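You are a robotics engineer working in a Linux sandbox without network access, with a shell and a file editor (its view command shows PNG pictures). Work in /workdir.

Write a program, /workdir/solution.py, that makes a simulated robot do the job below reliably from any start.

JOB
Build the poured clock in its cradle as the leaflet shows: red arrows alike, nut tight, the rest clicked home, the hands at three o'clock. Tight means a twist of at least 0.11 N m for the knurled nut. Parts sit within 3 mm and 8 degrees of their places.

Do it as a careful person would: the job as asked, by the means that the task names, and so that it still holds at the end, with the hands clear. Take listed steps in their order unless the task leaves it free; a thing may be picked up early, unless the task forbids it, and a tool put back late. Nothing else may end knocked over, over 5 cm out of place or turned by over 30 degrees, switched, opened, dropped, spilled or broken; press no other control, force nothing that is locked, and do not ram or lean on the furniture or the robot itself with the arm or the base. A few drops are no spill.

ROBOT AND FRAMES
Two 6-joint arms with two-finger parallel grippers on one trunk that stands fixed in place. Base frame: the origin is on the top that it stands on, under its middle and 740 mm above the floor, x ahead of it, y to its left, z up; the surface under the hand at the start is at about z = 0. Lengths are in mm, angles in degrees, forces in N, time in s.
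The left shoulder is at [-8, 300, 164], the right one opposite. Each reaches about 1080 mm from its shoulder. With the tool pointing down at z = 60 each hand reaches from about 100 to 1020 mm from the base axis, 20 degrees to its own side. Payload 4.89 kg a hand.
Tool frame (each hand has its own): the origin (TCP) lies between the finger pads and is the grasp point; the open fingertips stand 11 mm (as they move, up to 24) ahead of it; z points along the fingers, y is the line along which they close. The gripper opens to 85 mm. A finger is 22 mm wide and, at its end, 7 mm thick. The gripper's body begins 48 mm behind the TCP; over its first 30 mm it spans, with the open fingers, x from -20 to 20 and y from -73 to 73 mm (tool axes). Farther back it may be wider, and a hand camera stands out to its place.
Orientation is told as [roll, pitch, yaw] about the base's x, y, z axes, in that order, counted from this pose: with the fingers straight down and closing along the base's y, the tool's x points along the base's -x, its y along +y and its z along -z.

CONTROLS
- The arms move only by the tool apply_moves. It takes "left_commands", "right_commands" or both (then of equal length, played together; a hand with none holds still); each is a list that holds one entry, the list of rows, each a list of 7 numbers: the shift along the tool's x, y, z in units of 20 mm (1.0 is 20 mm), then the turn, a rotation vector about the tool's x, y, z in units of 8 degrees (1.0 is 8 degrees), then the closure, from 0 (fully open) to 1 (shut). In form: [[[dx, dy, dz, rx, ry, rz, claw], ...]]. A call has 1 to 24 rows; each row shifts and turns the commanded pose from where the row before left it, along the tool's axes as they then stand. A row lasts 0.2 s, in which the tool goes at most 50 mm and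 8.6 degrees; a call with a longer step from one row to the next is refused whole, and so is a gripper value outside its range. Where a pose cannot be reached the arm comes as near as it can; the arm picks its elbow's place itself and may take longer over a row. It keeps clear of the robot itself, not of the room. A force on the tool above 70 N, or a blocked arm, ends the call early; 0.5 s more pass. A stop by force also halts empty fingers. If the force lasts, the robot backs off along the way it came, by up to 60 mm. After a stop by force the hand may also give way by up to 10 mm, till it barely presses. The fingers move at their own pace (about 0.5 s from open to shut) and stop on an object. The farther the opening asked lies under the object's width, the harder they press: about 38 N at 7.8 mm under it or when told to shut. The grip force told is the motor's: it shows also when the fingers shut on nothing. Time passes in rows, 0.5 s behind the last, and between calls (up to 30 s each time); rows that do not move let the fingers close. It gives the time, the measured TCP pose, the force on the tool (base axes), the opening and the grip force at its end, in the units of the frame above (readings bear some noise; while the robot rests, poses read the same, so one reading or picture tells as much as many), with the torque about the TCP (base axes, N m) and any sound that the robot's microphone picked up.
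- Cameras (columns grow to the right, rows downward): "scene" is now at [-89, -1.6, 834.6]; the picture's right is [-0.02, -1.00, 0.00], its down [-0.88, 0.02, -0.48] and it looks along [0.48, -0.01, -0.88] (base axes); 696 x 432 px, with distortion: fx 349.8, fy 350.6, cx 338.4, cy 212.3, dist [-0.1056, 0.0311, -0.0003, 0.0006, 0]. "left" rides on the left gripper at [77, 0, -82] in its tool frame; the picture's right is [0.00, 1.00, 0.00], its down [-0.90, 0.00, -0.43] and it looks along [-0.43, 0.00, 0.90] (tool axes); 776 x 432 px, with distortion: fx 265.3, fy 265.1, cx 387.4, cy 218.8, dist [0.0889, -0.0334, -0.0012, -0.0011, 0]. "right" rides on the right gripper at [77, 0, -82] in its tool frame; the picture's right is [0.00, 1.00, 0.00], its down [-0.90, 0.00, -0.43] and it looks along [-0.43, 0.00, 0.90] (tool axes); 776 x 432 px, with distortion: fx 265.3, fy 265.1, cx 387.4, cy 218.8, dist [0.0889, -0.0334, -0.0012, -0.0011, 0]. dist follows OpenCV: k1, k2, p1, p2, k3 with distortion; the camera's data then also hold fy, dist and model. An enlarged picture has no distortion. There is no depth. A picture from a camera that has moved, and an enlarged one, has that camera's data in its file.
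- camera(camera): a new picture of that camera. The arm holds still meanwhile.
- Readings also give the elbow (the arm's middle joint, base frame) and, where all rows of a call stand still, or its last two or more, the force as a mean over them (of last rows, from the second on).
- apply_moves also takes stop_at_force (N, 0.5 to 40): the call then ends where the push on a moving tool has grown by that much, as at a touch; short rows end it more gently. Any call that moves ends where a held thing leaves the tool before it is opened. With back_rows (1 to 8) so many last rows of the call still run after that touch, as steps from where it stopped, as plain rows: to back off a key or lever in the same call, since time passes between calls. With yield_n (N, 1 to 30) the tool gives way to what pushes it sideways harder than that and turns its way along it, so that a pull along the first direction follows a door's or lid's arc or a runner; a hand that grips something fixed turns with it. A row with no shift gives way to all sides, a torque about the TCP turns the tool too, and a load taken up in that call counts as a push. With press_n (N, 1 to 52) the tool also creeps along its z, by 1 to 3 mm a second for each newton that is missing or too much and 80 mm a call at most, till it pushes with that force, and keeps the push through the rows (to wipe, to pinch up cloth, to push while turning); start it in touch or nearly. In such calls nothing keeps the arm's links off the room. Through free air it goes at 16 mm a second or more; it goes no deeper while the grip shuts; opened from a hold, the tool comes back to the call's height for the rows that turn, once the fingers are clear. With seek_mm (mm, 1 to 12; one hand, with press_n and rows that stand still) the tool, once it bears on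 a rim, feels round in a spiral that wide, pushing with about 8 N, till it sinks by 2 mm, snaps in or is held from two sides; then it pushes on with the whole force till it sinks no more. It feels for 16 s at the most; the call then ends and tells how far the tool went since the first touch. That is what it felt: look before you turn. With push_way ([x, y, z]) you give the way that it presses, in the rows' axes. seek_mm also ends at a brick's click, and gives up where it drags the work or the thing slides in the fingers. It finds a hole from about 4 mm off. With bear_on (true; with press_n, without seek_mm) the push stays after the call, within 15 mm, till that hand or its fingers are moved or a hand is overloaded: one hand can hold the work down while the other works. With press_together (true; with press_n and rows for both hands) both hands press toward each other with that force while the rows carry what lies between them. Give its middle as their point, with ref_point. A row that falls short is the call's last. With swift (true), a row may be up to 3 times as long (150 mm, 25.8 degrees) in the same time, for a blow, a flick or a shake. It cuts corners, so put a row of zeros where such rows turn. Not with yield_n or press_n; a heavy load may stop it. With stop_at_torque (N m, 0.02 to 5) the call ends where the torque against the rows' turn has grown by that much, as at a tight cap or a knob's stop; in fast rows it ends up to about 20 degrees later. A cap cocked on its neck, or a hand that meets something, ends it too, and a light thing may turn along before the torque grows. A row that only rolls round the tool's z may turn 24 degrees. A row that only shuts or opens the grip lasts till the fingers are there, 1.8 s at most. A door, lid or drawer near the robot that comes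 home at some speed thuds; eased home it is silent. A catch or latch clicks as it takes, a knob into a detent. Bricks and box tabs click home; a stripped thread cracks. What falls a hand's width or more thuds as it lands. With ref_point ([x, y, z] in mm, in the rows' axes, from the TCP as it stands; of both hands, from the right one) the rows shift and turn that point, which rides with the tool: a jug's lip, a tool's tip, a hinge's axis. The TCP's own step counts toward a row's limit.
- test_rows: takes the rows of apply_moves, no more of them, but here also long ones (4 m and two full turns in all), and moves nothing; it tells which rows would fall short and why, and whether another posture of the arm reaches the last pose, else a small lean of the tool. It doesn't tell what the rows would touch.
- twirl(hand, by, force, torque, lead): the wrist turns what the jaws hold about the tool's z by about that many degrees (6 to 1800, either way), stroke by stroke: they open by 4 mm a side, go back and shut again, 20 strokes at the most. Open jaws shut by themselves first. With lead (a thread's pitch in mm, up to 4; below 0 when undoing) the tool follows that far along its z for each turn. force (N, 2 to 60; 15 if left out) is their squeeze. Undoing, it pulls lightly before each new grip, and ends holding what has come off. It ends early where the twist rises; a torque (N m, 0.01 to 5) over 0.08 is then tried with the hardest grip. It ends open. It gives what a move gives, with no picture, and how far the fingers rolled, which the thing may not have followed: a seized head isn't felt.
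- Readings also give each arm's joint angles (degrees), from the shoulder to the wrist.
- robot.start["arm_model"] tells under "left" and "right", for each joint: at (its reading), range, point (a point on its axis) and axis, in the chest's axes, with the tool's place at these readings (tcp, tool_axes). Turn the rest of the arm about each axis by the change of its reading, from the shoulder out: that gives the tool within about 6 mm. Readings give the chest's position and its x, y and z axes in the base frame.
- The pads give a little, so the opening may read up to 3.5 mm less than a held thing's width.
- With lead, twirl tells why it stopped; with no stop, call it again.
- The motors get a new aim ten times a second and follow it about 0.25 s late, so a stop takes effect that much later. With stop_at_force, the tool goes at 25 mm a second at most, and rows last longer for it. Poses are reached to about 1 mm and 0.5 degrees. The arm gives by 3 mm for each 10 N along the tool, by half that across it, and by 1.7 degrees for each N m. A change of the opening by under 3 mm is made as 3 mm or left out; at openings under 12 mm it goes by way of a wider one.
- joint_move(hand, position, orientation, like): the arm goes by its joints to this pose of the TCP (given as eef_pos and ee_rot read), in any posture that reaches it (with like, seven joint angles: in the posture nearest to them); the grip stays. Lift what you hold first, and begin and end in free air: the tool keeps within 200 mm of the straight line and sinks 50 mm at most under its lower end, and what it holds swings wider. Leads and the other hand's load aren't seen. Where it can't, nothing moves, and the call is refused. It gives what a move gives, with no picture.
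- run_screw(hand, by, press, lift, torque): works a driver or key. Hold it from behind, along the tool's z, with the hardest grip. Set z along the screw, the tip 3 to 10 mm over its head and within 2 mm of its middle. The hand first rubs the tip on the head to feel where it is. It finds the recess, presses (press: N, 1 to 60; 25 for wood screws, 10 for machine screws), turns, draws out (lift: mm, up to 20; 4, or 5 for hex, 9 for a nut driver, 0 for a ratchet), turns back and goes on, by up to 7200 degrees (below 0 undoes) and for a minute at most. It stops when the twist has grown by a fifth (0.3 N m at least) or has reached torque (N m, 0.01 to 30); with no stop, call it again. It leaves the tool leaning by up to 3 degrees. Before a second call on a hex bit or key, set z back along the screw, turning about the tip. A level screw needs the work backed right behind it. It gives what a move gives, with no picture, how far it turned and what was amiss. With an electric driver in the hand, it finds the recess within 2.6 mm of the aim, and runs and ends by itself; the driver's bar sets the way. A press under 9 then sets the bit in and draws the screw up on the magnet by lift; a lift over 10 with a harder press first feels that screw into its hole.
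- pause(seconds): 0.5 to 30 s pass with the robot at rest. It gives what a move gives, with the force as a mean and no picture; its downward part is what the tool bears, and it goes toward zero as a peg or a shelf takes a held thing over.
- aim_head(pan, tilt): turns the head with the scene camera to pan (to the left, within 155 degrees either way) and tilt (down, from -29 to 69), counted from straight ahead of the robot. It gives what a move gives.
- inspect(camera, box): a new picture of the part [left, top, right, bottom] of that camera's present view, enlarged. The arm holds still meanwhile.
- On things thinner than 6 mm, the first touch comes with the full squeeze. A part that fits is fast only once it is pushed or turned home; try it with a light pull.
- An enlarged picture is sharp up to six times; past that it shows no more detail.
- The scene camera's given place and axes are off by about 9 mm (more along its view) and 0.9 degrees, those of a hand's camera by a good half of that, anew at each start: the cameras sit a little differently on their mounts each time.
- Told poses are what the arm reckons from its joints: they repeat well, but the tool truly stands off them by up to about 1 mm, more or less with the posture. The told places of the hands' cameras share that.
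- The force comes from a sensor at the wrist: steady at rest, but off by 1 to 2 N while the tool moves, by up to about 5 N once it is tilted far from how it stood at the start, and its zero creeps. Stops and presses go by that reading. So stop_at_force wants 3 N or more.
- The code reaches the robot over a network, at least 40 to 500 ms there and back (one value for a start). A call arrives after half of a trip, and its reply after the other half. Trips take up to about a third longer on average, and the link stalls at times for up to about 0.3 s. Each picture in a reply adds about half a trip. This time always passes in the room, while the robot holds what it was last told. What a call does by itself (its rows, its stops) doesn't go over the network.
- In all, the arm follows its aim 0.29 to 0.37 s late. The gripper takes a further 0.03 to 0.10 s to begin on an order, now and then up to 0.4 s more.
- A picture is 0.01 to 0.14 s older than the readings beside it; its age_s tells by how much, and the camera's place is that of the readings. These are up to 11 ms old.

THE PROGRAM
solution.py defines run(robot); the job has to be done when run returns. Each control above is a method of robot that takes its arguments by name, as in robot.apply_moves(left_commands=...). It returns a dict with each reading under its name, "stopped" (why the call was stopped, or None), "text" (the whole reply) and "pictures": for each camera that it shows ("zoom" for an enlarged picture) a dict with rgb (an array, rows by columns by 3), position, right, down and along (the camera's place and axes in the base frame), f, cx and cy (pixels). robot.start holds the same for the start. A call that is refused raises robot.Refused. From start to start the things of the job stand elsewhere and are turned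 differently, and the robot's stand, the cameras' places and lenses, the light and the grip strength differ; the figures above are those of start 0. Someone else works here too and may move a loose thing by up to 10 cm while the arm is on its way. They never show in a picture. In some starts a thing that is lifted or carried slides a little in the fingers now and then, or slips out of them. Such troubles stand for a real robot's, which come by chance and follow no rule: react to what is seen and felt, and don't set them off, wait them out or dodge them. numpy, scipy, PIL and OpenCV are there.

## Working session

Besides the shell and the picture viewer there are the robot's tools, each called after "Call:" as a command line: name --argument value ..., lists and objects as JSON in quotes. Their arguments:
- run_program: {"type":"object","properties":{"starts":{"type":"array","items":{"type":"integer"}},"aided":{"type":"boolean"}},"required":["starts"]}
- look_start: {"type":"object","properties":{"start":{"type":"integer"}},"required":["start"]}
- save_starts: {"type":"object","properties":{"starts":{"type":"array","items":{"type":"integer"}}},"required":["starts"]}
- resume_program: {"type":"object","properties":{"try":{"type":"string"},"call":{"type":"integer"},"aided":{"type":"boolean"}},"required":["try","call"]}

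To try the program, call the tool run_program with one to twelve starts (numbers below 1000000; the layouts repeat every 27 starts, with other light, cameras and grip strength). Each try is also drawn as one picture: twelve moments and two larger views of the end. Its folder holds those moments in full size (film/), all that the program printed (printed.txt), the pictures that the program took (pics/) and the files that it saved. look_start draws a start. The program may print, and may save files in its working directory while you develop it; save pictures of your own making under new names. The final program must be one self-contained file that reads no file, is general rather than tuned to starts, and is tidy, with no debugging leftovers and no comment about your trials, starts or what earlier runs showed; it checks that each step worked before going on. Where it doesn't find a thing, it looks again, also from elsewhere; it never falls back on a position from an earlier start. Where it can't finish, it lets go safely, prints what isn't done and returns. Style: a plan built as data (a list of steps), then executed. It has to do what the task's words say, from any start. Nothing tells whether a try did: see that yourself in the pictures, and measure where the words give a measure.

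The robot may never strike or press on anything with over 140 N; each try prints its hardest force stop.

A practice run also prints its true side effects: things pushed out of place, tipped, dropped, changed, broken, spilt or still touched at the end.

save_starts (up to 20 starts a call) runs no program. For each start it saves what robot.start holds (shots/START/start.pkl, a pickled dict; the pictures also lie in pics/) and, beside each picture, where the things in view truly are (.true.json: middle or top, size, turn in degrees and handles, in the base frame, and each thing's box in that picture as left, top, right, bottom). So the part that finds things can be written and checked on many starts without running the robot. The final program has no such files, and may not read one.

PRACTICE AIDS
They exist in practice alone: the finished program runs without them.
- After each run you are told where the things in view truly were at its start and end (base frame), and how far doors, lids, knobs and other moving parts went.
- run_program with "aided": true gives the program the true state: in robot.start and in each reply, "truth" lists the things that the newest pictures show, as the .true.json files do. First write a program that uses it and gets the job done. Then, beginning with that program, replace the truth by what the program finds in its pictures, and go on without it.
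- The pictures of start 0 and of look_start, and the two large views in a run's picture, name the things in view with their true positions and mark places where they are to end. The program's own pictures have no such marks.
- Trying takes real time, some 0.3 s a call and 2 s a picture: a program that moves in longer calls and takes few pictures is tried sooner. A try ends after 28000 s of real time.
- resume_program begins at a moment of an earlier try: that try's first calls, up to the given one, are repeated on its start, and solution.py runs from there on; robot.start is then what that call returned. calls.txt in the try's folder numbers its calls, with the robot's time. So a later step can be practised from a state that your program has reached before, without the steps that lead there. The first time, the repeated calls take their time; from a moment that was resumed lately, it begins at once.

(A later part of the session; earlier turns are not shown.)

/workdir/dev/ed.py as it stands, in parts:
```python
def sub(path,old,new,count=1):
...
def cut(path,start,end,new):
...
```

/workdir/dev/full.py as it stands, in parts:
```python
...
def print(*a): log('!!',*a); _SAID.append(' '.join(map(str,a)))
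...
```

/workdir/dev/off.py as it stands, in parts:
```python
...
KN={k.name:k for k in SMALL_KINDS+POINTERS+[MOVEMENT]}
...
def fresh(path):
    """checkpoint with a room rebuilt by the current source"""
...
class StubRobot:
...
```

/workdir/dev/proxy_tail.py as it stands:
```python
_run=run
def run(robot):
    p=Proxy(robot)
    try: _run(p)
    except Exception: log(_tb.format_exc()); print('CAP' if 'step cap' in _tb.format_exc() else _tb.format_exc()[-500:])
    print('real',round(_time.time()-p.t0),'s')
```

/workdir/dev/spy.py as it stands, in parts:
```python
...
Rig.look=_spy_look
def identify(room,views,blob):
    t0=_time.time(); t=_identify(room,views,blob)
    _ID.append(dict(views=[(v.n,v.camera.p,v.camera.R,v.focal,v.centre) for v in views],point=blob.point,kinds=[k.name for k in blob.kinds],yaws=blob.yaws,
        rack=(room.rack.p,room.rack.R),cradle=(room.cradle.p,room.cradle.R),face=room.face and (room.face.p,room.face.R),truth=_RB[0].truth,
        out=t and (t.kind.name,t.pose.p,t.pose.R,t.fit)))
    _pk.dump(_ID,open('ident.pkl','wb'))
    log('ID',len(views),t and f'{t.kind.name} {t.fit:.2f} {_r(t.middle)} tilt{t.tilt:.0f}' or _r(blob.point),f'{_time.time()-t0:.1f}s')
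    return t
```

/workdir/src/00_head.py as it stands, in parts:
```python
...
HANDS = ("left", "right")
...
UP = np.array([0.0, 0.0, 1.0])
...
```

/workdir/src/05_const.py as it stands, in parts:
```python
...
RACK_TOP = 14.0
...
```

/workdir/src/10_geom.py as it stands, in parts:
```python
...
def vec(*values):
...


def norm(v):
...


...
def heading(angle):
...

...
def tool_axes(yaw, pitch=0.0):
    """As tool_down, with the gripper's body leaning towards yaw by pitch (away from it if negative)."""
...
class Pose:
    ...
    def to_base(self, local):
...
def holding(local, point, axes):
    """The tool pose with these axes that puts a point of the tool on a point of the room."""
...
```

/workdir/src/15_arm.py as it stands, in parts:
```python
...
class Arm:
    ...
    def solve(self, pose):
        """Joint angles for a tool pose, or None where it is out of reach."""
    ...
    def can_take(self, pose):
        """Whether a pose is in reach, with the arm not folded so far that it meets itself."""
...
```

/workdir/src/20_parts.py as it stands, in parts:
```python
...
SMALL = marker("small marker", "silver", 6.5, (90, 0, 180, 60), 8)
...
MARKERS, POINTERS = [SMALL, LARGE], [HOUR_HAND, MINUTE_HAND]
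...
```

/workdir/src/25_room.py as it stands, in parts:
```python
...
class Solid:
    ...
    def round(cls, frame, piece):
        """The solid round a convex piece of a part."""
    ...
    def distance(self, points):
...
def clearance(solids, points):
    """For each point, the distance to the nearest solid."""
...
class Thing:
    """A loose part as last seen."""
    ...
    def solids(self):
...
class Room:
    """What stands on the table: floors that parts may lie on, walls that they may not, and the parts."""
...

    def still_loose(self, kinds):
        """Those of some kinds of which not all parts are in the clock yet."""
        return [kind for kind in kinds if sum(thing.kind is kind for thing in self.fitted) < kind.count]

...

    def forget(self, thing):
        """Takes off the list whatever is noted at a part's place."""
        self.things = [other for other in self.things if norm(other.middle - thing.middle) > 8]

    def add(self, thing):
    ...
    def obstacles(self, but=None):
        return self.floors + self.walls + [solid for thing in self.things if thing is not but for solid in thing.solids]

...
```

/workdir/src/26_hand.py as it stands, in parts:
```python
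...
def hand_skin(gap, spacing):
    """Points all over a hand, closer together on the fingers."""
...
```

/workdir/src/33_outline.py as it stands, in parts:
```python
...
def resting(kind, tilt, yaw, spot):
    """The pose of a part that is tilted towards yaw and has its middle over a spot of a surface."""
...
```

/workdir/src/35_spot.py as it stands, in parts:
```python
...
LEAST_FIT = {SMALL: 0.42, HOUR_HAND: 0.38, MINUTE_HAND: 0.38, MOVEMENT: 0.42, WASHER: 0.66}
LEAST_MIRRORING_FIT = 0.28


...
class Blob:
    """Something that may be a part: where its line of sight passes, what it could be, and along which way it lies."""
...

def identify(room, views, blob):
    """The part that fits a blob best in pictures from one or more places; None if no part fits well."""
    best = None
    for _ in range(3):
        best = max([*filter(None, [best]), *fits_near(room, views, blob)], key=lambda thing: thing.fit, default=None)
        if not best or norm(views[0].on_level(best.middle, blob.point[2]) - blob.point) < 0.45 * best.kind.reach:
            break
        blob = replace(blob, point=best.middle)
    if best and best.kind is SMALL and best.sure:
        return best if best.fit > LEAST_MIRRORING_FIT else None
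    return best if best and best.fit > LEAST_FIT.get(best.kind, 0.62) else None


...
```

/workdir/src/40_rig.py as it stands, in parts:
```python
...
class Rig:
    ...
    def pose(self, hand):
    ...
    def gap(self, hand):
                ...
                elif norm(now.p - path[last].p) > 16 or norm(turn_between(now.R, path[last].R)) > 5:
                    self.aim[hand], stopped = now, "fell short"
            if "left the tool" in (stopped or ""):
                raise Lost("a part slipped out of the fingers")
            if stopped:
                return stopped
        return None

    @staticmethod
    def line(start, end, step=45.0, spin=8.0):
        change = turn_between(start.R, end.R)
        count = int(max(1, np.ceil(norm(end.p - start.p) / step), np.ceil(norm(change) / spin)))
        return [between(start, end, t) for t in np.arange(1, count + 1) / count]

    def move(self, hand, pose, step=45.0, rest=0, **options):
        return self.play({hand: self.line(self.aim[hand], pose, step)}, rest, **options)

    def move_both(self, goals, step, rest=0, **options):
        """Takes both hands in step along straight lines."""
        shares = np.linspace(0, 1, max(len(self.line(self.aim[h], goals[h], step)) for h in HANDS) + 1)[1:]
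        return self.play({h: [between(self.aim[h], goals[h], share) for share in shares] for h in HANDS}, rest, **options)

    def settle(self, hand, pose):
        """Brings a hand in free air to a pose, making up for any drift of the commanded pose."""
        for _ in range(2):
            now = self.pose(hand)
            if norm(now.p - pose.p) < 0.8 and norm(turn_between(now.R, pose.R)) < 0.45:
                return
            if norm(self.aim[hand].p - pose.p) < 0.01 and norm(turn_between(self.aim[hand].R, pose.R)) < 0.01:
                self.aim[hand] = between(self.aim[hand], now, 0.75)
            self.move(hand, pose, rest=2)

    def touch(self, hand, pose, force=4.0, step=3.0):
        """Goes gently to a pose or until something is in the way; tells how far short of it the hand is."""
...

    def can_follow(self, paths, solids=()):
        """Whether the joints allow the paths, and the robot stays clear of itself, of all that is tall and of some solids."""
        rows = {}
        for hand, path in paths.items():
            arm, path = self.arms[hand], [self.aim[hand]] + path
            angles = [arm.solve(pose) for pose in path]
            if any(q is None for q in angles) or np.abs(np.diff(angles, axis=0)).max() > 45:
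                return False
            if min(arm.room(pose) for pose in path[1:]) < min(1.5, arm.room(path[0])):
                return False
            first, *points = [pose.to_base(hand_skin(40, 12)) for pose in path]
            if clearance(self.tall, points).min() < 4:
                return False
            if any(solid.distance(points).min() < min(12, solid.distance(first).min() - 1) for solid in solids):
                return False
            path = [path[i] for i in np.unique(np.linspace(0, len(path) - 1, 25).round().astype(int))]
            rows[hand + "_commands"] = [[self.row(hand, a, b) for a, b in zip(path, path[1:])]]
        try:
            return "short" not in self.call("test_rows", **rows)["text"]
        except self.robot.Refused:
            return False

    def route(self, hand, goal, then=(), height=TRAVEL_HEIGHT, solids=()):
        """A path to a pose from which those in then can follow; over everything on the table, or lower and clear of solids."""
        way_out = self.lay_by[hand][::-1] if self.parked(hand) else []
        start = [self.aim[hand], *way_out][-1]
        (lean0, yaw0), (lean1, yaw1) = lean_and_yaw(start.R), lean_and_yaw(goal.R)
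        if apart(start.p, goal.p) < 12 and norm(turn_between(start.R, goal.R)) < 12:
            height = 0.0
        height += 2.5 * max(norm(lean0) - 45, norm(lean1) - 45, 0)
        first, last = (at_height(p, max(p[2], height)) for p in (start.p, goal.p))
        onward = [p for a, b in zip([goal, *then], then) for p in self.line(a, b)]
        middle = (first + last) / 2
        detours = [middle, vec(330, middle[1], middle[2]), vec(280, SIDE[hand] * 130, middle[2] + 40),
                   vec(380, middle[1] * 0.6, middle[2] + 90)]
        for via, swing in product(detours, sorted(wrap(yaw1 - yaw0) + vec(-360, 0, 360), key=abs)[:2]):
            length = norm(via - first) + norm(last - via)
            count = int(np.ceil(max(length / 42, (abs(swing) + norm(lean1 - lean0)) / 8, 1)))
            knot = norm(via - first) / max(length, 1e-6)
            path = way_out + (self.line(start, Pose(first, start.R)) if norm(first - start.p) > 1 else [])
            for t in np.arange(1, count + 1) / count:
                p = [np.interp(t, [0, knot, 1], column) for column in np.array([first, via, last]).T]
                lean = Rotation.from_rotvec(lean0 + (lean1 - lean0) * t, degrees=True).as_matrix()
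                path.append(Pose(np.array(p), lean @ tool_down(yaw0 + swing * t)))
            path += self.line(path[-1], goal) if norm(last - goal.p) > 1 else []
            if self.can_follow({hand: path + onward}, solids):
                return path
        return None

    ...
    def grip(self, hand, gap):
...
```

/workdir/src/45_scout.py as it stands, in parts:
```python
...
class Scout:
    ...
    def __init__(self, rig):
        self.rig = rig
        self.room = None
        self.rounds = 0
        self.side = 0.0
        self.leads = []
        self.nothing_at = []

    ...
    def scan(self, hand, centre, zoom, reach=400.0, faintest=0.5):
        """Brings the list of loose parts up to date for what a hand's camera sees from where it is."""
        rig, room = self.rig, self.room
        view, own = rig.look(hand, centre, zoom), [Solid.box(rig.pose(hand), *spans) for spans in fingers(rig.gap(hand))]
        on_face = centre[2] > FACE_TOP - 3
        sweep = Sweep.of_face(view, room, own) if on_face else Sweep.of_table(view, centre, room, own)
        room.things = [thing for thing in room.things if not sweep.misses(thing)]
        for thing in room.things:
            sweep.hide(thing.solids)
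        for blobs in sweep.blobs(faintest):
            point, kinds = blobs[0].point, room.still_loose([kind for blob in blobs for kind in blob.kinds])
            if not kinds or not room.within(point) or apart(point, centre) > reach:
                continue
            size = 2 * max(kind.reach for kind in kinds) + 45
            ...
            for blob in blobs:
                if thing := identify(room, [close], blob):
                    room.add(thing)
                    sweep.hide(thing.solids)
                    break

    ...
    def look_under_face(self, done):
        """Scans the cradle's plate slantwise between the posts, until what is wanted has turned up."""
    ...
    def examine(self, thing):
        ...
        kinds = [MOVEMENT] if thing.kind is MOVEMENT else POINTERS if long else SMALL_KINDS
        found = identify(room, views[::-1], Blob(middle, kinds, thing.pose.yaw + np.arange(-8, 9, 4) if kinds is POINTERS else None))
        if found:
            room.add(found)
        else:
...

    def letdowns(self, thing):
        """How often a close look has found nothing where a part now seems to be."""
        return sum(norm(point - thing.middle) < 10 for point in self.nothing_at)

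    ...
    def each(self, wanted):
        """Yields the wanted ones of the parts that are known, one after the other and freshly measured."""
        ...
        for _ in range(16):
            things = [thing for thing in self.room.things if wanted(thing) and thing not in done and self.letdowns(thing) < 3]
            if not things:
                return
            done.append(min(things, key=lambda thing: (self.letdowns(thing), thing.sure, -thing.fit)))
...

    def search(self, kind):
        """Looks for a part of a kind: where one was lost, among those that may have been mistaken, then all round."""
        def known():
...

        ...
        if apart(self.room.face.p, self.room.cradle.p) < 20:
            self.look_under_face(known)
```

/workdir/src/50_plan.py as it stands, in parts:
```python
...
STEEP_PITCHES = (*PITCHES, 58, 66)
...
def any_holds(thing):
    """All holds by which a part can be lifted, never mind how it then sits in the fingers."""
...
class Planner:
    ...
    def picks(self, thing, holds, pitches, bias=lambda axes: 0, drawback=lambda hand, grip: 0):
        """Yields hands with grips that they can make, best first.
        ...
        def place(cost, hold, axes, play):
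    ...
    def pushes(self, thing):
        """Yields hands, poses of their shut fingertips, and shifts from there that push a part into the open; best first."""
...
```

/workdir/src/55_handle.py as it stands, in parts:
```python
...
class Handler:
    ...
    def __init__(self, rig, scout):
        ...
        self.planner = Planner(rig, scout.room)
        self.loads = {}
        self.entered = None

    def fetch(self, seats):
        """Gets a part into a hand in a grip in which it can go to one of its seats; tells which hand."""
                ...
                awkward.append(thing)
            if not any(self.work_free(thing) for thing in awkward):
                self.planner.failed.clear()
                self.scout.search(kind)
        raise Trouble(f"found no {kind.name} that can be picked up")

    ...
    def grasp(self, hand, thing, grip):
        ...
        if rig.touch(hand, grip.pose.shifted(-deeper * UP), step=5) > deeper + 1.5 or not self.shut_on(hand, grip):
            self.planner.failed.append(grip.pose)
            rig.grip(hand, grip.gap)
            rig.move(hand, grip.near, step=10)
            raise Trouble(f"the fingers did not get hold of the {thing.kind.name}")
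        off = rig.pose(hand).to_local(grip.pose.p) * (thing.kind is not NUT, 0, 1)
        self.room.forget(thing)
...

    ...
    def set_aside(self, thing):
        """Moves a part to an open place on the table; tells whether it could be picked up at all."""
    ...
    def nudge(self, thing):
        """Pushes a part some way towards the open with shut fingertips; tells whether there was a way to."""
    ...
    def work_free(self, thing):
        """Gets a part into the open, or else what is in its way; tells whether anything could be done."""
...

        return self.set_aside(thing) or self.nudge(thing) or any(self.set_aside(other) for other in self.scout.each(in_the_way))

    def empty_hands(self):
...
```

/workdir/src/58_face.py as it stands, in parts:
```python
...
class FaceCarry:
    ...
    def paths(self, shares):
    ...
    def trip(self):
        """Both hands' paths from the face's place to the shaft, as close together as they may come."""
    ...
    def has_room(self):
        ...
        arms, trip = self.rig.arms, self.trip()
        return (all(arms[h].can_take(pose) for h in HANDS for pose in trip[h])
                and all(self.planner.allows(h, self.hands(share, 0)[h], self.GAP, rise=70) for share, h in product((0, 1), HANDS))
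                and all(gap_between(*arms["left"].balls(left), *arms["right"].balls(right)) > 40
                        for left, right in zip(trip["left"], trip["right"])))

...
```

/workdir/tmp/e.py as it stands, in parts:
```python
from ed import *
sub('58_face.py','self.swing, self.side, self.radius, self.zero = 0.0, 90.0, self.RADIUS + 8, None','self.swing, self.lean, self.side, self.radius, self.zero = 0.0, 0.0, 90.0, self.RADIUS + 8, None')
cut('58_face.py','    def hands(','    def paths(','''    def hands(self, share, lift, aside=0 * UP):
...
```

```bash
cd /workdir; grep -n -A9 ">> grasp right washer" runs/035_start83/log.txt | cut -c1-330; grep -n -E "^ID.*\[4[0-4][0-9]\.[0-9] (-[0-3]?[0-9]|[0-9])\." runs/035_start83/log.txt | head -40; grep -n -B12 "<< examine None" runs/035_start83/log.txt | grep ">> ex"
```

```text
469:>> grasp right washer [408.4 -221.0 12.4] t36 b-91 fit0.81 w24.0 gap33 skew0.0 lean36 held[1.0 0.0 24.8] at[408.1 -233.9 31.8]
470-337 apply t=557.6 {'stop_at_force': 4.0} R9 p[408.4 -233.7 31.7] r[-0.1 -35.8 88.8] F[-0.2 0.3 -1.1] g33.3/0 
471-338 apply t=559.0  R1 p[408.2 -233.8 31.5] r[0.0 -36.3 88.8] F[-0.3 0.4 -1.1] g24.0/18 
472-339 apply t=560.2  R1 p[408.2 -233.9 31.7] r[0.0 -36.3 88.8] F[-0.5 0.0 -0.7] g24.0/36 
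473-340 apply t=561.8  R4 p[408.2 -234.0 56.9] r[0.0 -36.3 88.8] F[-0.6 0.9 -1.7] g24.0/36 
474->> bring_over 
475-341 test_ t=  every row is in reach
476-342 apply t=565.1  R20 p[380.7 -55.9 151.9] r[11.8 -7.9 33.3] F[0.0 0.1 -0.5] g0.0/30 heard: thud|stopped in row 12 (right hand): the held thing left the tool; the commanded pose is now the measured one
477-!! put the washer on the shaft: a part slipped out of the fingers
478-343 apply t=566.3  R1 p[380.7 -55.8 151.9] r[11.9 -7.9 33.2] F[0.0 -0.1 -0.7] g32.7/0 
80:ID 1 small marker 0.53 [403.7 -28.9 15.5] tilt90 3.4s
240:ID 2 small marker 0.55 [403.9 -28.3 15.5] tilt91 3.8s
489:ID 1 [428.7 -15.1 8.0] 1.7s
491:ID 1 [403.5 -29.5 8.0] 2.1s
495:ID 1 [416.7 -23.5 8.0] 1.9s
505:ID 1 [438.3 -4.3 8.0] 1.1s
515:ID 1 [426.3 -18.7 8.0] 1.0s
686:ID 1 [437.5 6.4 8.0] 1.1s
690:ID 1 [429.1 -14.0 8.0] 1.7s
705:ID 1 small marker 0.45 [419.2 -15.8 15.3] tilt52 2.1s
709:ID 1 [405.1 -27.2 8.0] 1.8s
865:ID 1 washer 0.66 [422.9 -9.8 10.6] tilt0 1.6s
894:ID 2 [422.9 -9.8 10.6] 1.1s
907:ID 1 washer 0.70 [422.3 -10.1 10.5] tilt0 1.5s
913:ID 1 [400.1 -20.6 8.0] 0.6s
915:ID 1 [442.1 3.4 8.0] 0.6s
927:ID 2 [422.3 -10.1 10.5] 0.9s
942:ID 1 washer 0.69 [422.2 -10.2 10.5] tilt1 1.3s
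946:ID 1 [442.7 3.1 8.0] 1.8s
953:ID 1 [404.3 -30.5 8.0] 3.9s
964:ID 2 [422.2 -10.2 10.5] 1.1s
971:ID 1 [439.0 6.6 8.0] 1.1s
973:ID 1 [425.8 -15.0 8.0] 1.6s
975:ID 1 [424.6 3.0 8.0] 1.1s
977:ID 1 [404.2 -30.6 8.0] 1.1s
979:ID 1 [403.0 -13.8 8.0] 1.1s
1050:ID 1 [447.1 7.6 8.0] 1.9s
1054:ID 1 [438.7 -4.4 8.0] 1.7s
1058:ID 1 [429.1 -17.6 8.0] 0.6s
1262:ID 1 washer 0.67 [422.7 -9.7 10.6] tilt0 1.3s
1301:ID 1 [413.0 -31.8 8.0] 2.6s
1305:ID 1 [449.0 5.4 8.0] 1.4s
1307:ID 1 washer 0.66 [422.7 -10.1 10.6] tilt0 2.7s
```

```bash
cd /workdir; for d in runs/02[79]_start* runs/03[235]_start*; do awk -v d=${d##*_start} '/^STEP/{s=$2} /^>> grasp/{n++; k=$4; w=""; for(i=1;i<=NF;i++) if($i ~ /^w[0-9]/) w=$i} /^>> hand_over/{w=w "h"} /^>> bring_over/{w=w "b"} /^!!.*(slipped|no longer in the fingers)/{o=o " [" n " s" s " " k " " w "]"} END{if(o!="") printf "%s(%d):%s\n", d, n, o; else printf "%s(%d) ", d, n}' $d/log.txt; done
```

```text
28(2) 30(17) 31(11) 34(3) 40(1) 45(4) 48(5) 52(28): [14 s14 small w6.0h] [15 s14 small w6.0]
55(21) 56(4) 57(31) 58(22): [4 s4 washer w24.0] [12 s13 small w6.0h]
59(39): [17 s17 small w6.0h] [21 s18 small w6.0h] [23 s18 small w6.0h]
60(16) 61(0) 62(1): [1 s2 movement w56.0b]
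63(24) 67(56) 72(52) 75(22) 64(0) 65(1) 66(31): [18 s16 small w6.0h]
68(22): [10 s13 small w6.0h] [21 s19 small w6.0]
69(28): [12 s13 small w6.0h] [18 s17 small w13.0] [20 s17 small w6.0h]
70(3): [3 s3 movement w56.0b]
71(24) 73(20) 74(32): [11 s9 large w18.0b] [14 s10 large w18.0] [28 s19 small w6.0]
76(26): [13 s12 small w6.0h] [20 s18 small w16.5]
77(25) 78(5) 80(18): [5 s4 washer w24.0]
82(26) 91(21) 92(28) 95(26): [9 s12 small w6.0h] [13 s15 small w6.0] [16 s16 small w6.0h] [19 s17 small w13.0]
97(24): [11 s13 small w6.0h] [14 s15 small w6.0h]
102(29) 106(22) 107(31): [7 s4 washer w24.0b]
81(22): [13 s16 small w6.0hb]
83(5): [5 s4 washer w24.0b]
84(22) 85(26) 87(25) 88(25) 89(26): [9 s10 large w6.0]
94(21) 99(25) 
```

```bash
cd /workdir; cat > tmp/x.py <<'E'
from ed import *
# route: the room is checked on the way only; the planner has checked the poses that follow
cut('40_rig.py','    def can_follow(self, paths, solids=()):','            path = [path[i] for i in np.unique','''    @staticmethod
    def keeps_off(path, solids, margin):
        """Whether a hand stays so far from some solids along a path, or about as far as it is at the path's ends."""
        points = [pose.to_base(hand_skin(40, 12)) for pose in path]
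        gaps = [solid.distance(points).min(1) for solid in solids]
        return all(gap.min() > min(margin, gap[0] - 1, gap[-1] - 1) for gap in gaps)

    def can_follow(self, paths):
        """Whether the joints allow the paths, and the robot stays clear of itself."""
        rows = {}
        for hand, path in paths.items():
            arm, path = self.arms[hand], [self.aim[hand]] + path
            angles = [arm.solve(pose) for pose in path]
            if any(q is None for q in angles) or np.abs(np.diff(angles, axis=0)).max() > 45:
                return False
            if min(arm.room(pose) for pose in path[1:]) < min(1.5, arm.room(path[0])):
                return False
''')
sub('40_rig.py','''            if self.can_follow({hand: path + onward}, solids):
''','''            whole = [self.aim[hand], *path]
            if self.keeps_off(whole, self.tall, 4) and self.keeps_off(whole, solids, 12) and self.can_follow({hand: path + onward}):
''')
sub('58_face.py','''        return (all(arms[h].can_take(pose) for h in HANDS for pose in trip[h])
''','''        return (all(arms[h].can_take(pose) for h in HANDS for pose in trip[h])
                and all(self.rig.keeps_off(trip[h], self.rig.tall, 4) for h in HANDS)
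''')
sub('25_room.py','''    def forget(self, thing):
        """Takes off the list whatever is noted at a part's place."""
        self.things = [other for other in self.things if norm(other.middle - thing.middle) > 8]
''','''    def others(self, thing):
        """The loose parts without whatever is noted at a part's place."""
        return [other for other in self.things if thing is None or norm(other.middle - thing.middle) > 8]

    def forget(self, thing):
        self.things = self.others(thing)
''')
sub('25_room.py','for thing in self.things if thing is not but for solid in thing.solids]','for thing in self.others(but) for solid in thing.solids]')
sub('25_room.py','''    def still_loose(self, kinds):''','''    def is_fitted(self, thing):
        """Whether what looks like a loose part is a marker in its socket."""
        return any(other.kind in MARKERS and other.solids[0].distance(thing.middle) < 1.5 for other in self.fitted)

    def still_loose(self, kinds):''')
sub('35_spot.py','''    if best and best.kind is SMALL and best.sure:
        return best if best.fit > LEAST_MIRRORING_FIT else None
    return best if best and best.fit > LEAST_FIT.get(best.kind, 0.62) else None
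''','''    return best if best and best.fit + leniency > LEAST_FIT.get(best.kind, 0.62) and not room.is_fitted(best) else None
''')
sub('35_spot.py','LEAST_MIRRORING_FIT = 0.28\n','')
sub('35_spot.py','def identify(room, views, blob):','def identify(room, views, blob, leniency):')
sub('45_scout.py','identify(room, [close], blob)','identify(room, [close], blob, 0.025 * min(self.vain_searches, 2))')
sub('45_scout.py','''        found = identify(room, views[::-1], Blob(middle, kinds, thing.pose.yaw + np.arange(-8, 9, 4) if kinds is POINTERS else None))
''','''        blob = Blob(middle, kinds, thing.pose.yaw + np.arange(-8, 9, 4) if kinds is POINTERS else None)
        mirrors_table = thing.kind.colour == "silver" and thing.foot < RACK_TOP
        found = identify(room, views[::-1], blob, 0.14 if mirrors_table else 0.04 + 0.05 * min(self.letdowns(thing), 2))
''')
sub('45_scout.py','''        self.rounds = 0
''','''        self.rounds = self.vain_searches = 0
''')
sub('45_scout.py','''            things = [thing for thing in self.room.things if wanted(thing) and thing not in done and self.letdowns(thing) < 3]
''','''            things = [thing for thing in self.room.things
                      if wanted(thing) and thing not in done and self.letdowns(thing) < 3 + self.vain_searches]
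''')
sub('45_scout.py','''            self.look_under_face(known)
''','''            self.look_under_face(known)
        self.vain_searches += not known()
''')
sub('45_scout.py','"""How often a close look has found nothing where a part now seems to be."""','"""How often a close look or the fingers have found nothing where a part now seems to be."""')
sub('55_handle.py','''            if not any(self.work_free(thing) for thing in awkward):
                self.planner.failed.clear()
                self.scout.search(kind)
''','''            if not any(self.work_free(thing) for thing in sorted(awkward, key=self.efforts)):
                self.planner.failed.clear()
            self.scout.search(kind)
''')
sub('55_handle.py','''            self.planner.failed.append(grip.pose)
            rig.grip(hand, grip.gap)
''','''            self.planner.failed.append(grip.pose)
            if rig.gap(hand) < 2:
                self.scout.nothing_at.append(thing.middle)
            rig.grip(hand, grip.gap)
''')
sub('55_handle.py','''        return self.set_aside(thing) or self.nudge(thing) or any(self.set_aside(other) for other in self.scout.each(in_the_way))
''','''        self.worked_at.append(thing.middle)
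        return self.set_aside(thing) or self.nudge(thing) or any(self.set_aside(other) for other in self.scout.each(in_the_way))

    def efforts(self, thing):
        """How often it has been tried to get a part away from where it lies."""
        return sum(norm(point - thing.middle) < 5 for point in self.worked_at)
''')
sub('55_handle.py','''        self.loads = {}
        self.entered = None
''','''        self.loads = {}
        self.worked_at = []
        self.entered = None
''')
E
dev/py ../tmp/x.py; sed -i 's/def identify(room,views,blob):/def identify(room,views,blob,len_=0):/; s/t=_identify(room,views,blob)/t=_identify(room,views,blob,len_)/' dev/spy.py; sed -n '/def keeps_off/,/def route/p' src/40_rig.py
cat > tmp/z.py <<'E'
from off import *
from multiprocessing import Pool
rig,room,pl,b=fresh('/workdir/runs/035_start83'); rig.robot=StubRobot(); room.things=[]
R0=Room(room.rack,room.cradle,[])
print([round(float(clearance(R0.tall,holding(vec(45,0,h),room.rack.p+14*UP,tool_axes(s*y,p)).to_base(hand_skin(85,12))).min())) for s in (1,-1) for y,p,h in ((90, 0, 135), (0, 0, 110), (0, 20, 140), (-90, 0, 135), (-180, 0, 110),(-45, 0, 120), (45, 20, 150), (135, -20, 120), (-135, 20, 150))])
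def one(a):
    kn,tilt,r,ang=a; k=KN[kn]; t0=time.time()
    t=Thing(k,resting(k,tilt,37*ang,room.cradle.p+r*heading(ang)+9*UP))
    if min(s.distance(t.pose.to_base(k.points)).min() for s in room.cradle_parts)<0: return '.'
    if next(pl.picks(t,any_holds(t),STEEP_PITCHES),None): return 'g'
    return 'p' if next(pl.pushes(t),None) else 'X'
with Pool(2) as p:
  for kn,tilt in (('washer',0),('nut',0),('cap',90)):
    for r in (95,80,65,50):
        t0=time.time(); print(kn,r,''.join(p.map(one,[(kn,tilt,r,a) for a in range(-168,180,30)],1)),round(time.time()-t0),flush=True)
E
timeout 560 dev/py ../tmp/z.py
```

```text
    def keeps_off(path, solids, margin):
        """Whether a hand stays so far from some solids along a path, or about as far as it is at the path's ends."""
        points = [pose.to_base(hand_skin(40, 12)) for pose in path]
        gaps = [solid.distance(points).min(1) for solid in solids]
        return all(gap.min() > min(margin, gap[0] - 1, gap[-1] - 1) for gap in gaps)

    def can_follow(self, paths):
        """Whether the joints allow the paths, and the robot stays clear of itself."""
        rows = {}
        for hand, path in paths.items():
            arm, path = self.arms[hand], [self.aim[hand]] + path
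            angles = [arm.solve(pose) for pose in path]
            if any(q is None for q in angles) or np.abs(np.diff(angles, axis=0)).max() > 45:
                return False
            if min(arm.room(pose) for pose in path[1:]) < min(1.5, arm.room(path[0])):
                return False
            path = [path[i] for i in np.unique(np.linspace(0, len(path) - 1, 25).round().astype(int))]
            rows[hand + "_commands"] = [[self.row(hand, a, b) for a, b in zip(path, path[1:])]]
        try:
            return "short" not in self.call("test_rows", **rows)["text"]
        except self.robot.Refused:
            return False

    def route(self, hand, goal, then=(), height=TRAVEL_HEIGHT, solids=()):
[203, 183, 130, 203, 234, 174, 145, 186, 259, 203, 183, 130, 203, 234, 174, 145, 186, 258]
washer 95 X.X.X.X.X.X. 36
washer 80 X...X.X.X.X. 32
washer 65 XX.XXXXXXXXX 78
washer 50 X.XX.XX.XX.X 42
nut 95 X.g.g.X.g.X. 33
nut 80 X.X.g.X.g.X. 47
nut 65 XX.XXXXXXXXX 106
nut 50 X.XX.XX.XX.X 70
cap 95 g.g.g.X.g.X. 15
cap 80 X.X.g.X.g.X. 43
```

```bash
cd /workdir; ls; wc -l src/*; ls runs | tail -20; df -h . | tail -1
```

```text
__pycache__
dev
pics
runs
shots
solution.py
src
start0
tmp
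    32 src/00_head.py
    18 src/05_const.py
   113 src/10_geom.py
    94 src/15_arm.py
    68 src/20_parts.py
   189 src/25_room.py
    50 src/26_hand.py
    66 src/30_view.py
    79 src/32_fit.py
   154 src/33_outline.py
   106 src/34_find.py
   269 src/35_spot.py
   231 src/40_rig.py
   267 src/45_scout.py
   323 src/50_plan.py
   273 src/55_handle.py
   135 src/58_face.py
   241 src/60_build.py
  2708 total
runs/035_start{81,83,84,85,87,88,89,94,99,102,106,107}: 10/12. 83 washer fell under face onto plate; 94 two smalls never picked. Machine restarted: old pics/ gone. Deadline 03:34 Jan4
033_start80
033_start82
033_start91
033_start92
033_start95
033_start97
034_start78
035_start102
035_start106
035_start107
035_start81
035_start83
035_start84
035_start85
035_start87
035_start88
035_start89
035_start94
035_start99
036_start13
/dev/vda        252G  4.6G   77G   6% /
```

```bash
cd /workdir; cat dev/mk.sh dev/build.sh; ls dev tmp | head -120
```

```text
#!/bin/bash
# mk.sh ["python dict args for CFG"] [extra files] : dev build of the whole program
cd /workdir; echo "CFG=dict($1)" > tmp/cfg.py; shift
cat src/*.py dev/x1.py dev/proxy_head.py dev/spy.py dev/full.py "$@" tmp/cfg.py dev/proxy_tail.py > solution.py; python3 -m py_compile solution.py
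#!/bin/bash
# build.sh [experiment.py] : dev build with logging proxy ; build.sh final : clean build
cd /workdir
if [ "$1" = final ]; then cat src/*.py > solution.py; else cat src/*.py "$@" dev/proxy.py > solution.py; fi
python3 -m py_compile solution.py
dev:
build.sh
data.py
e1.py
e10.py
e11.py
e12.py
e13.py
e14.py
e15.py
e16.py
e2.py
e3.py
e4.py
e5.py
e6.py
e7.py
e8.py
e9.py
ed.py
feas.py
fit_test.py
full.py
id_test.py
idv.py
layouts.py
lg.sh
lib0.py
map.py
mk.sh
mont.py
off.py
p29.py
plan_test.py
plate_test.py
proxy.py
proxy_head.py
proxy_tail.py
py
self_test.py
snaps.py
spy.py
st.sh
vis0.py
x0.py
x1.py

tmp:
a.png
a.py
all.py
b.png
b.py
cfg.py
e.py
f.py
f1.txt
f2.txt
g.py
h.py
i.py
j.py
m.py
m0.png
m1.png
m2.png
m3.png
m4.png
mk78.py
p62.py
pk.py
pm.py
rackobs.pkl
sol_033.py
sol_035.py
src_before
t.py
t2.py
x.py
y.py
z.py
```

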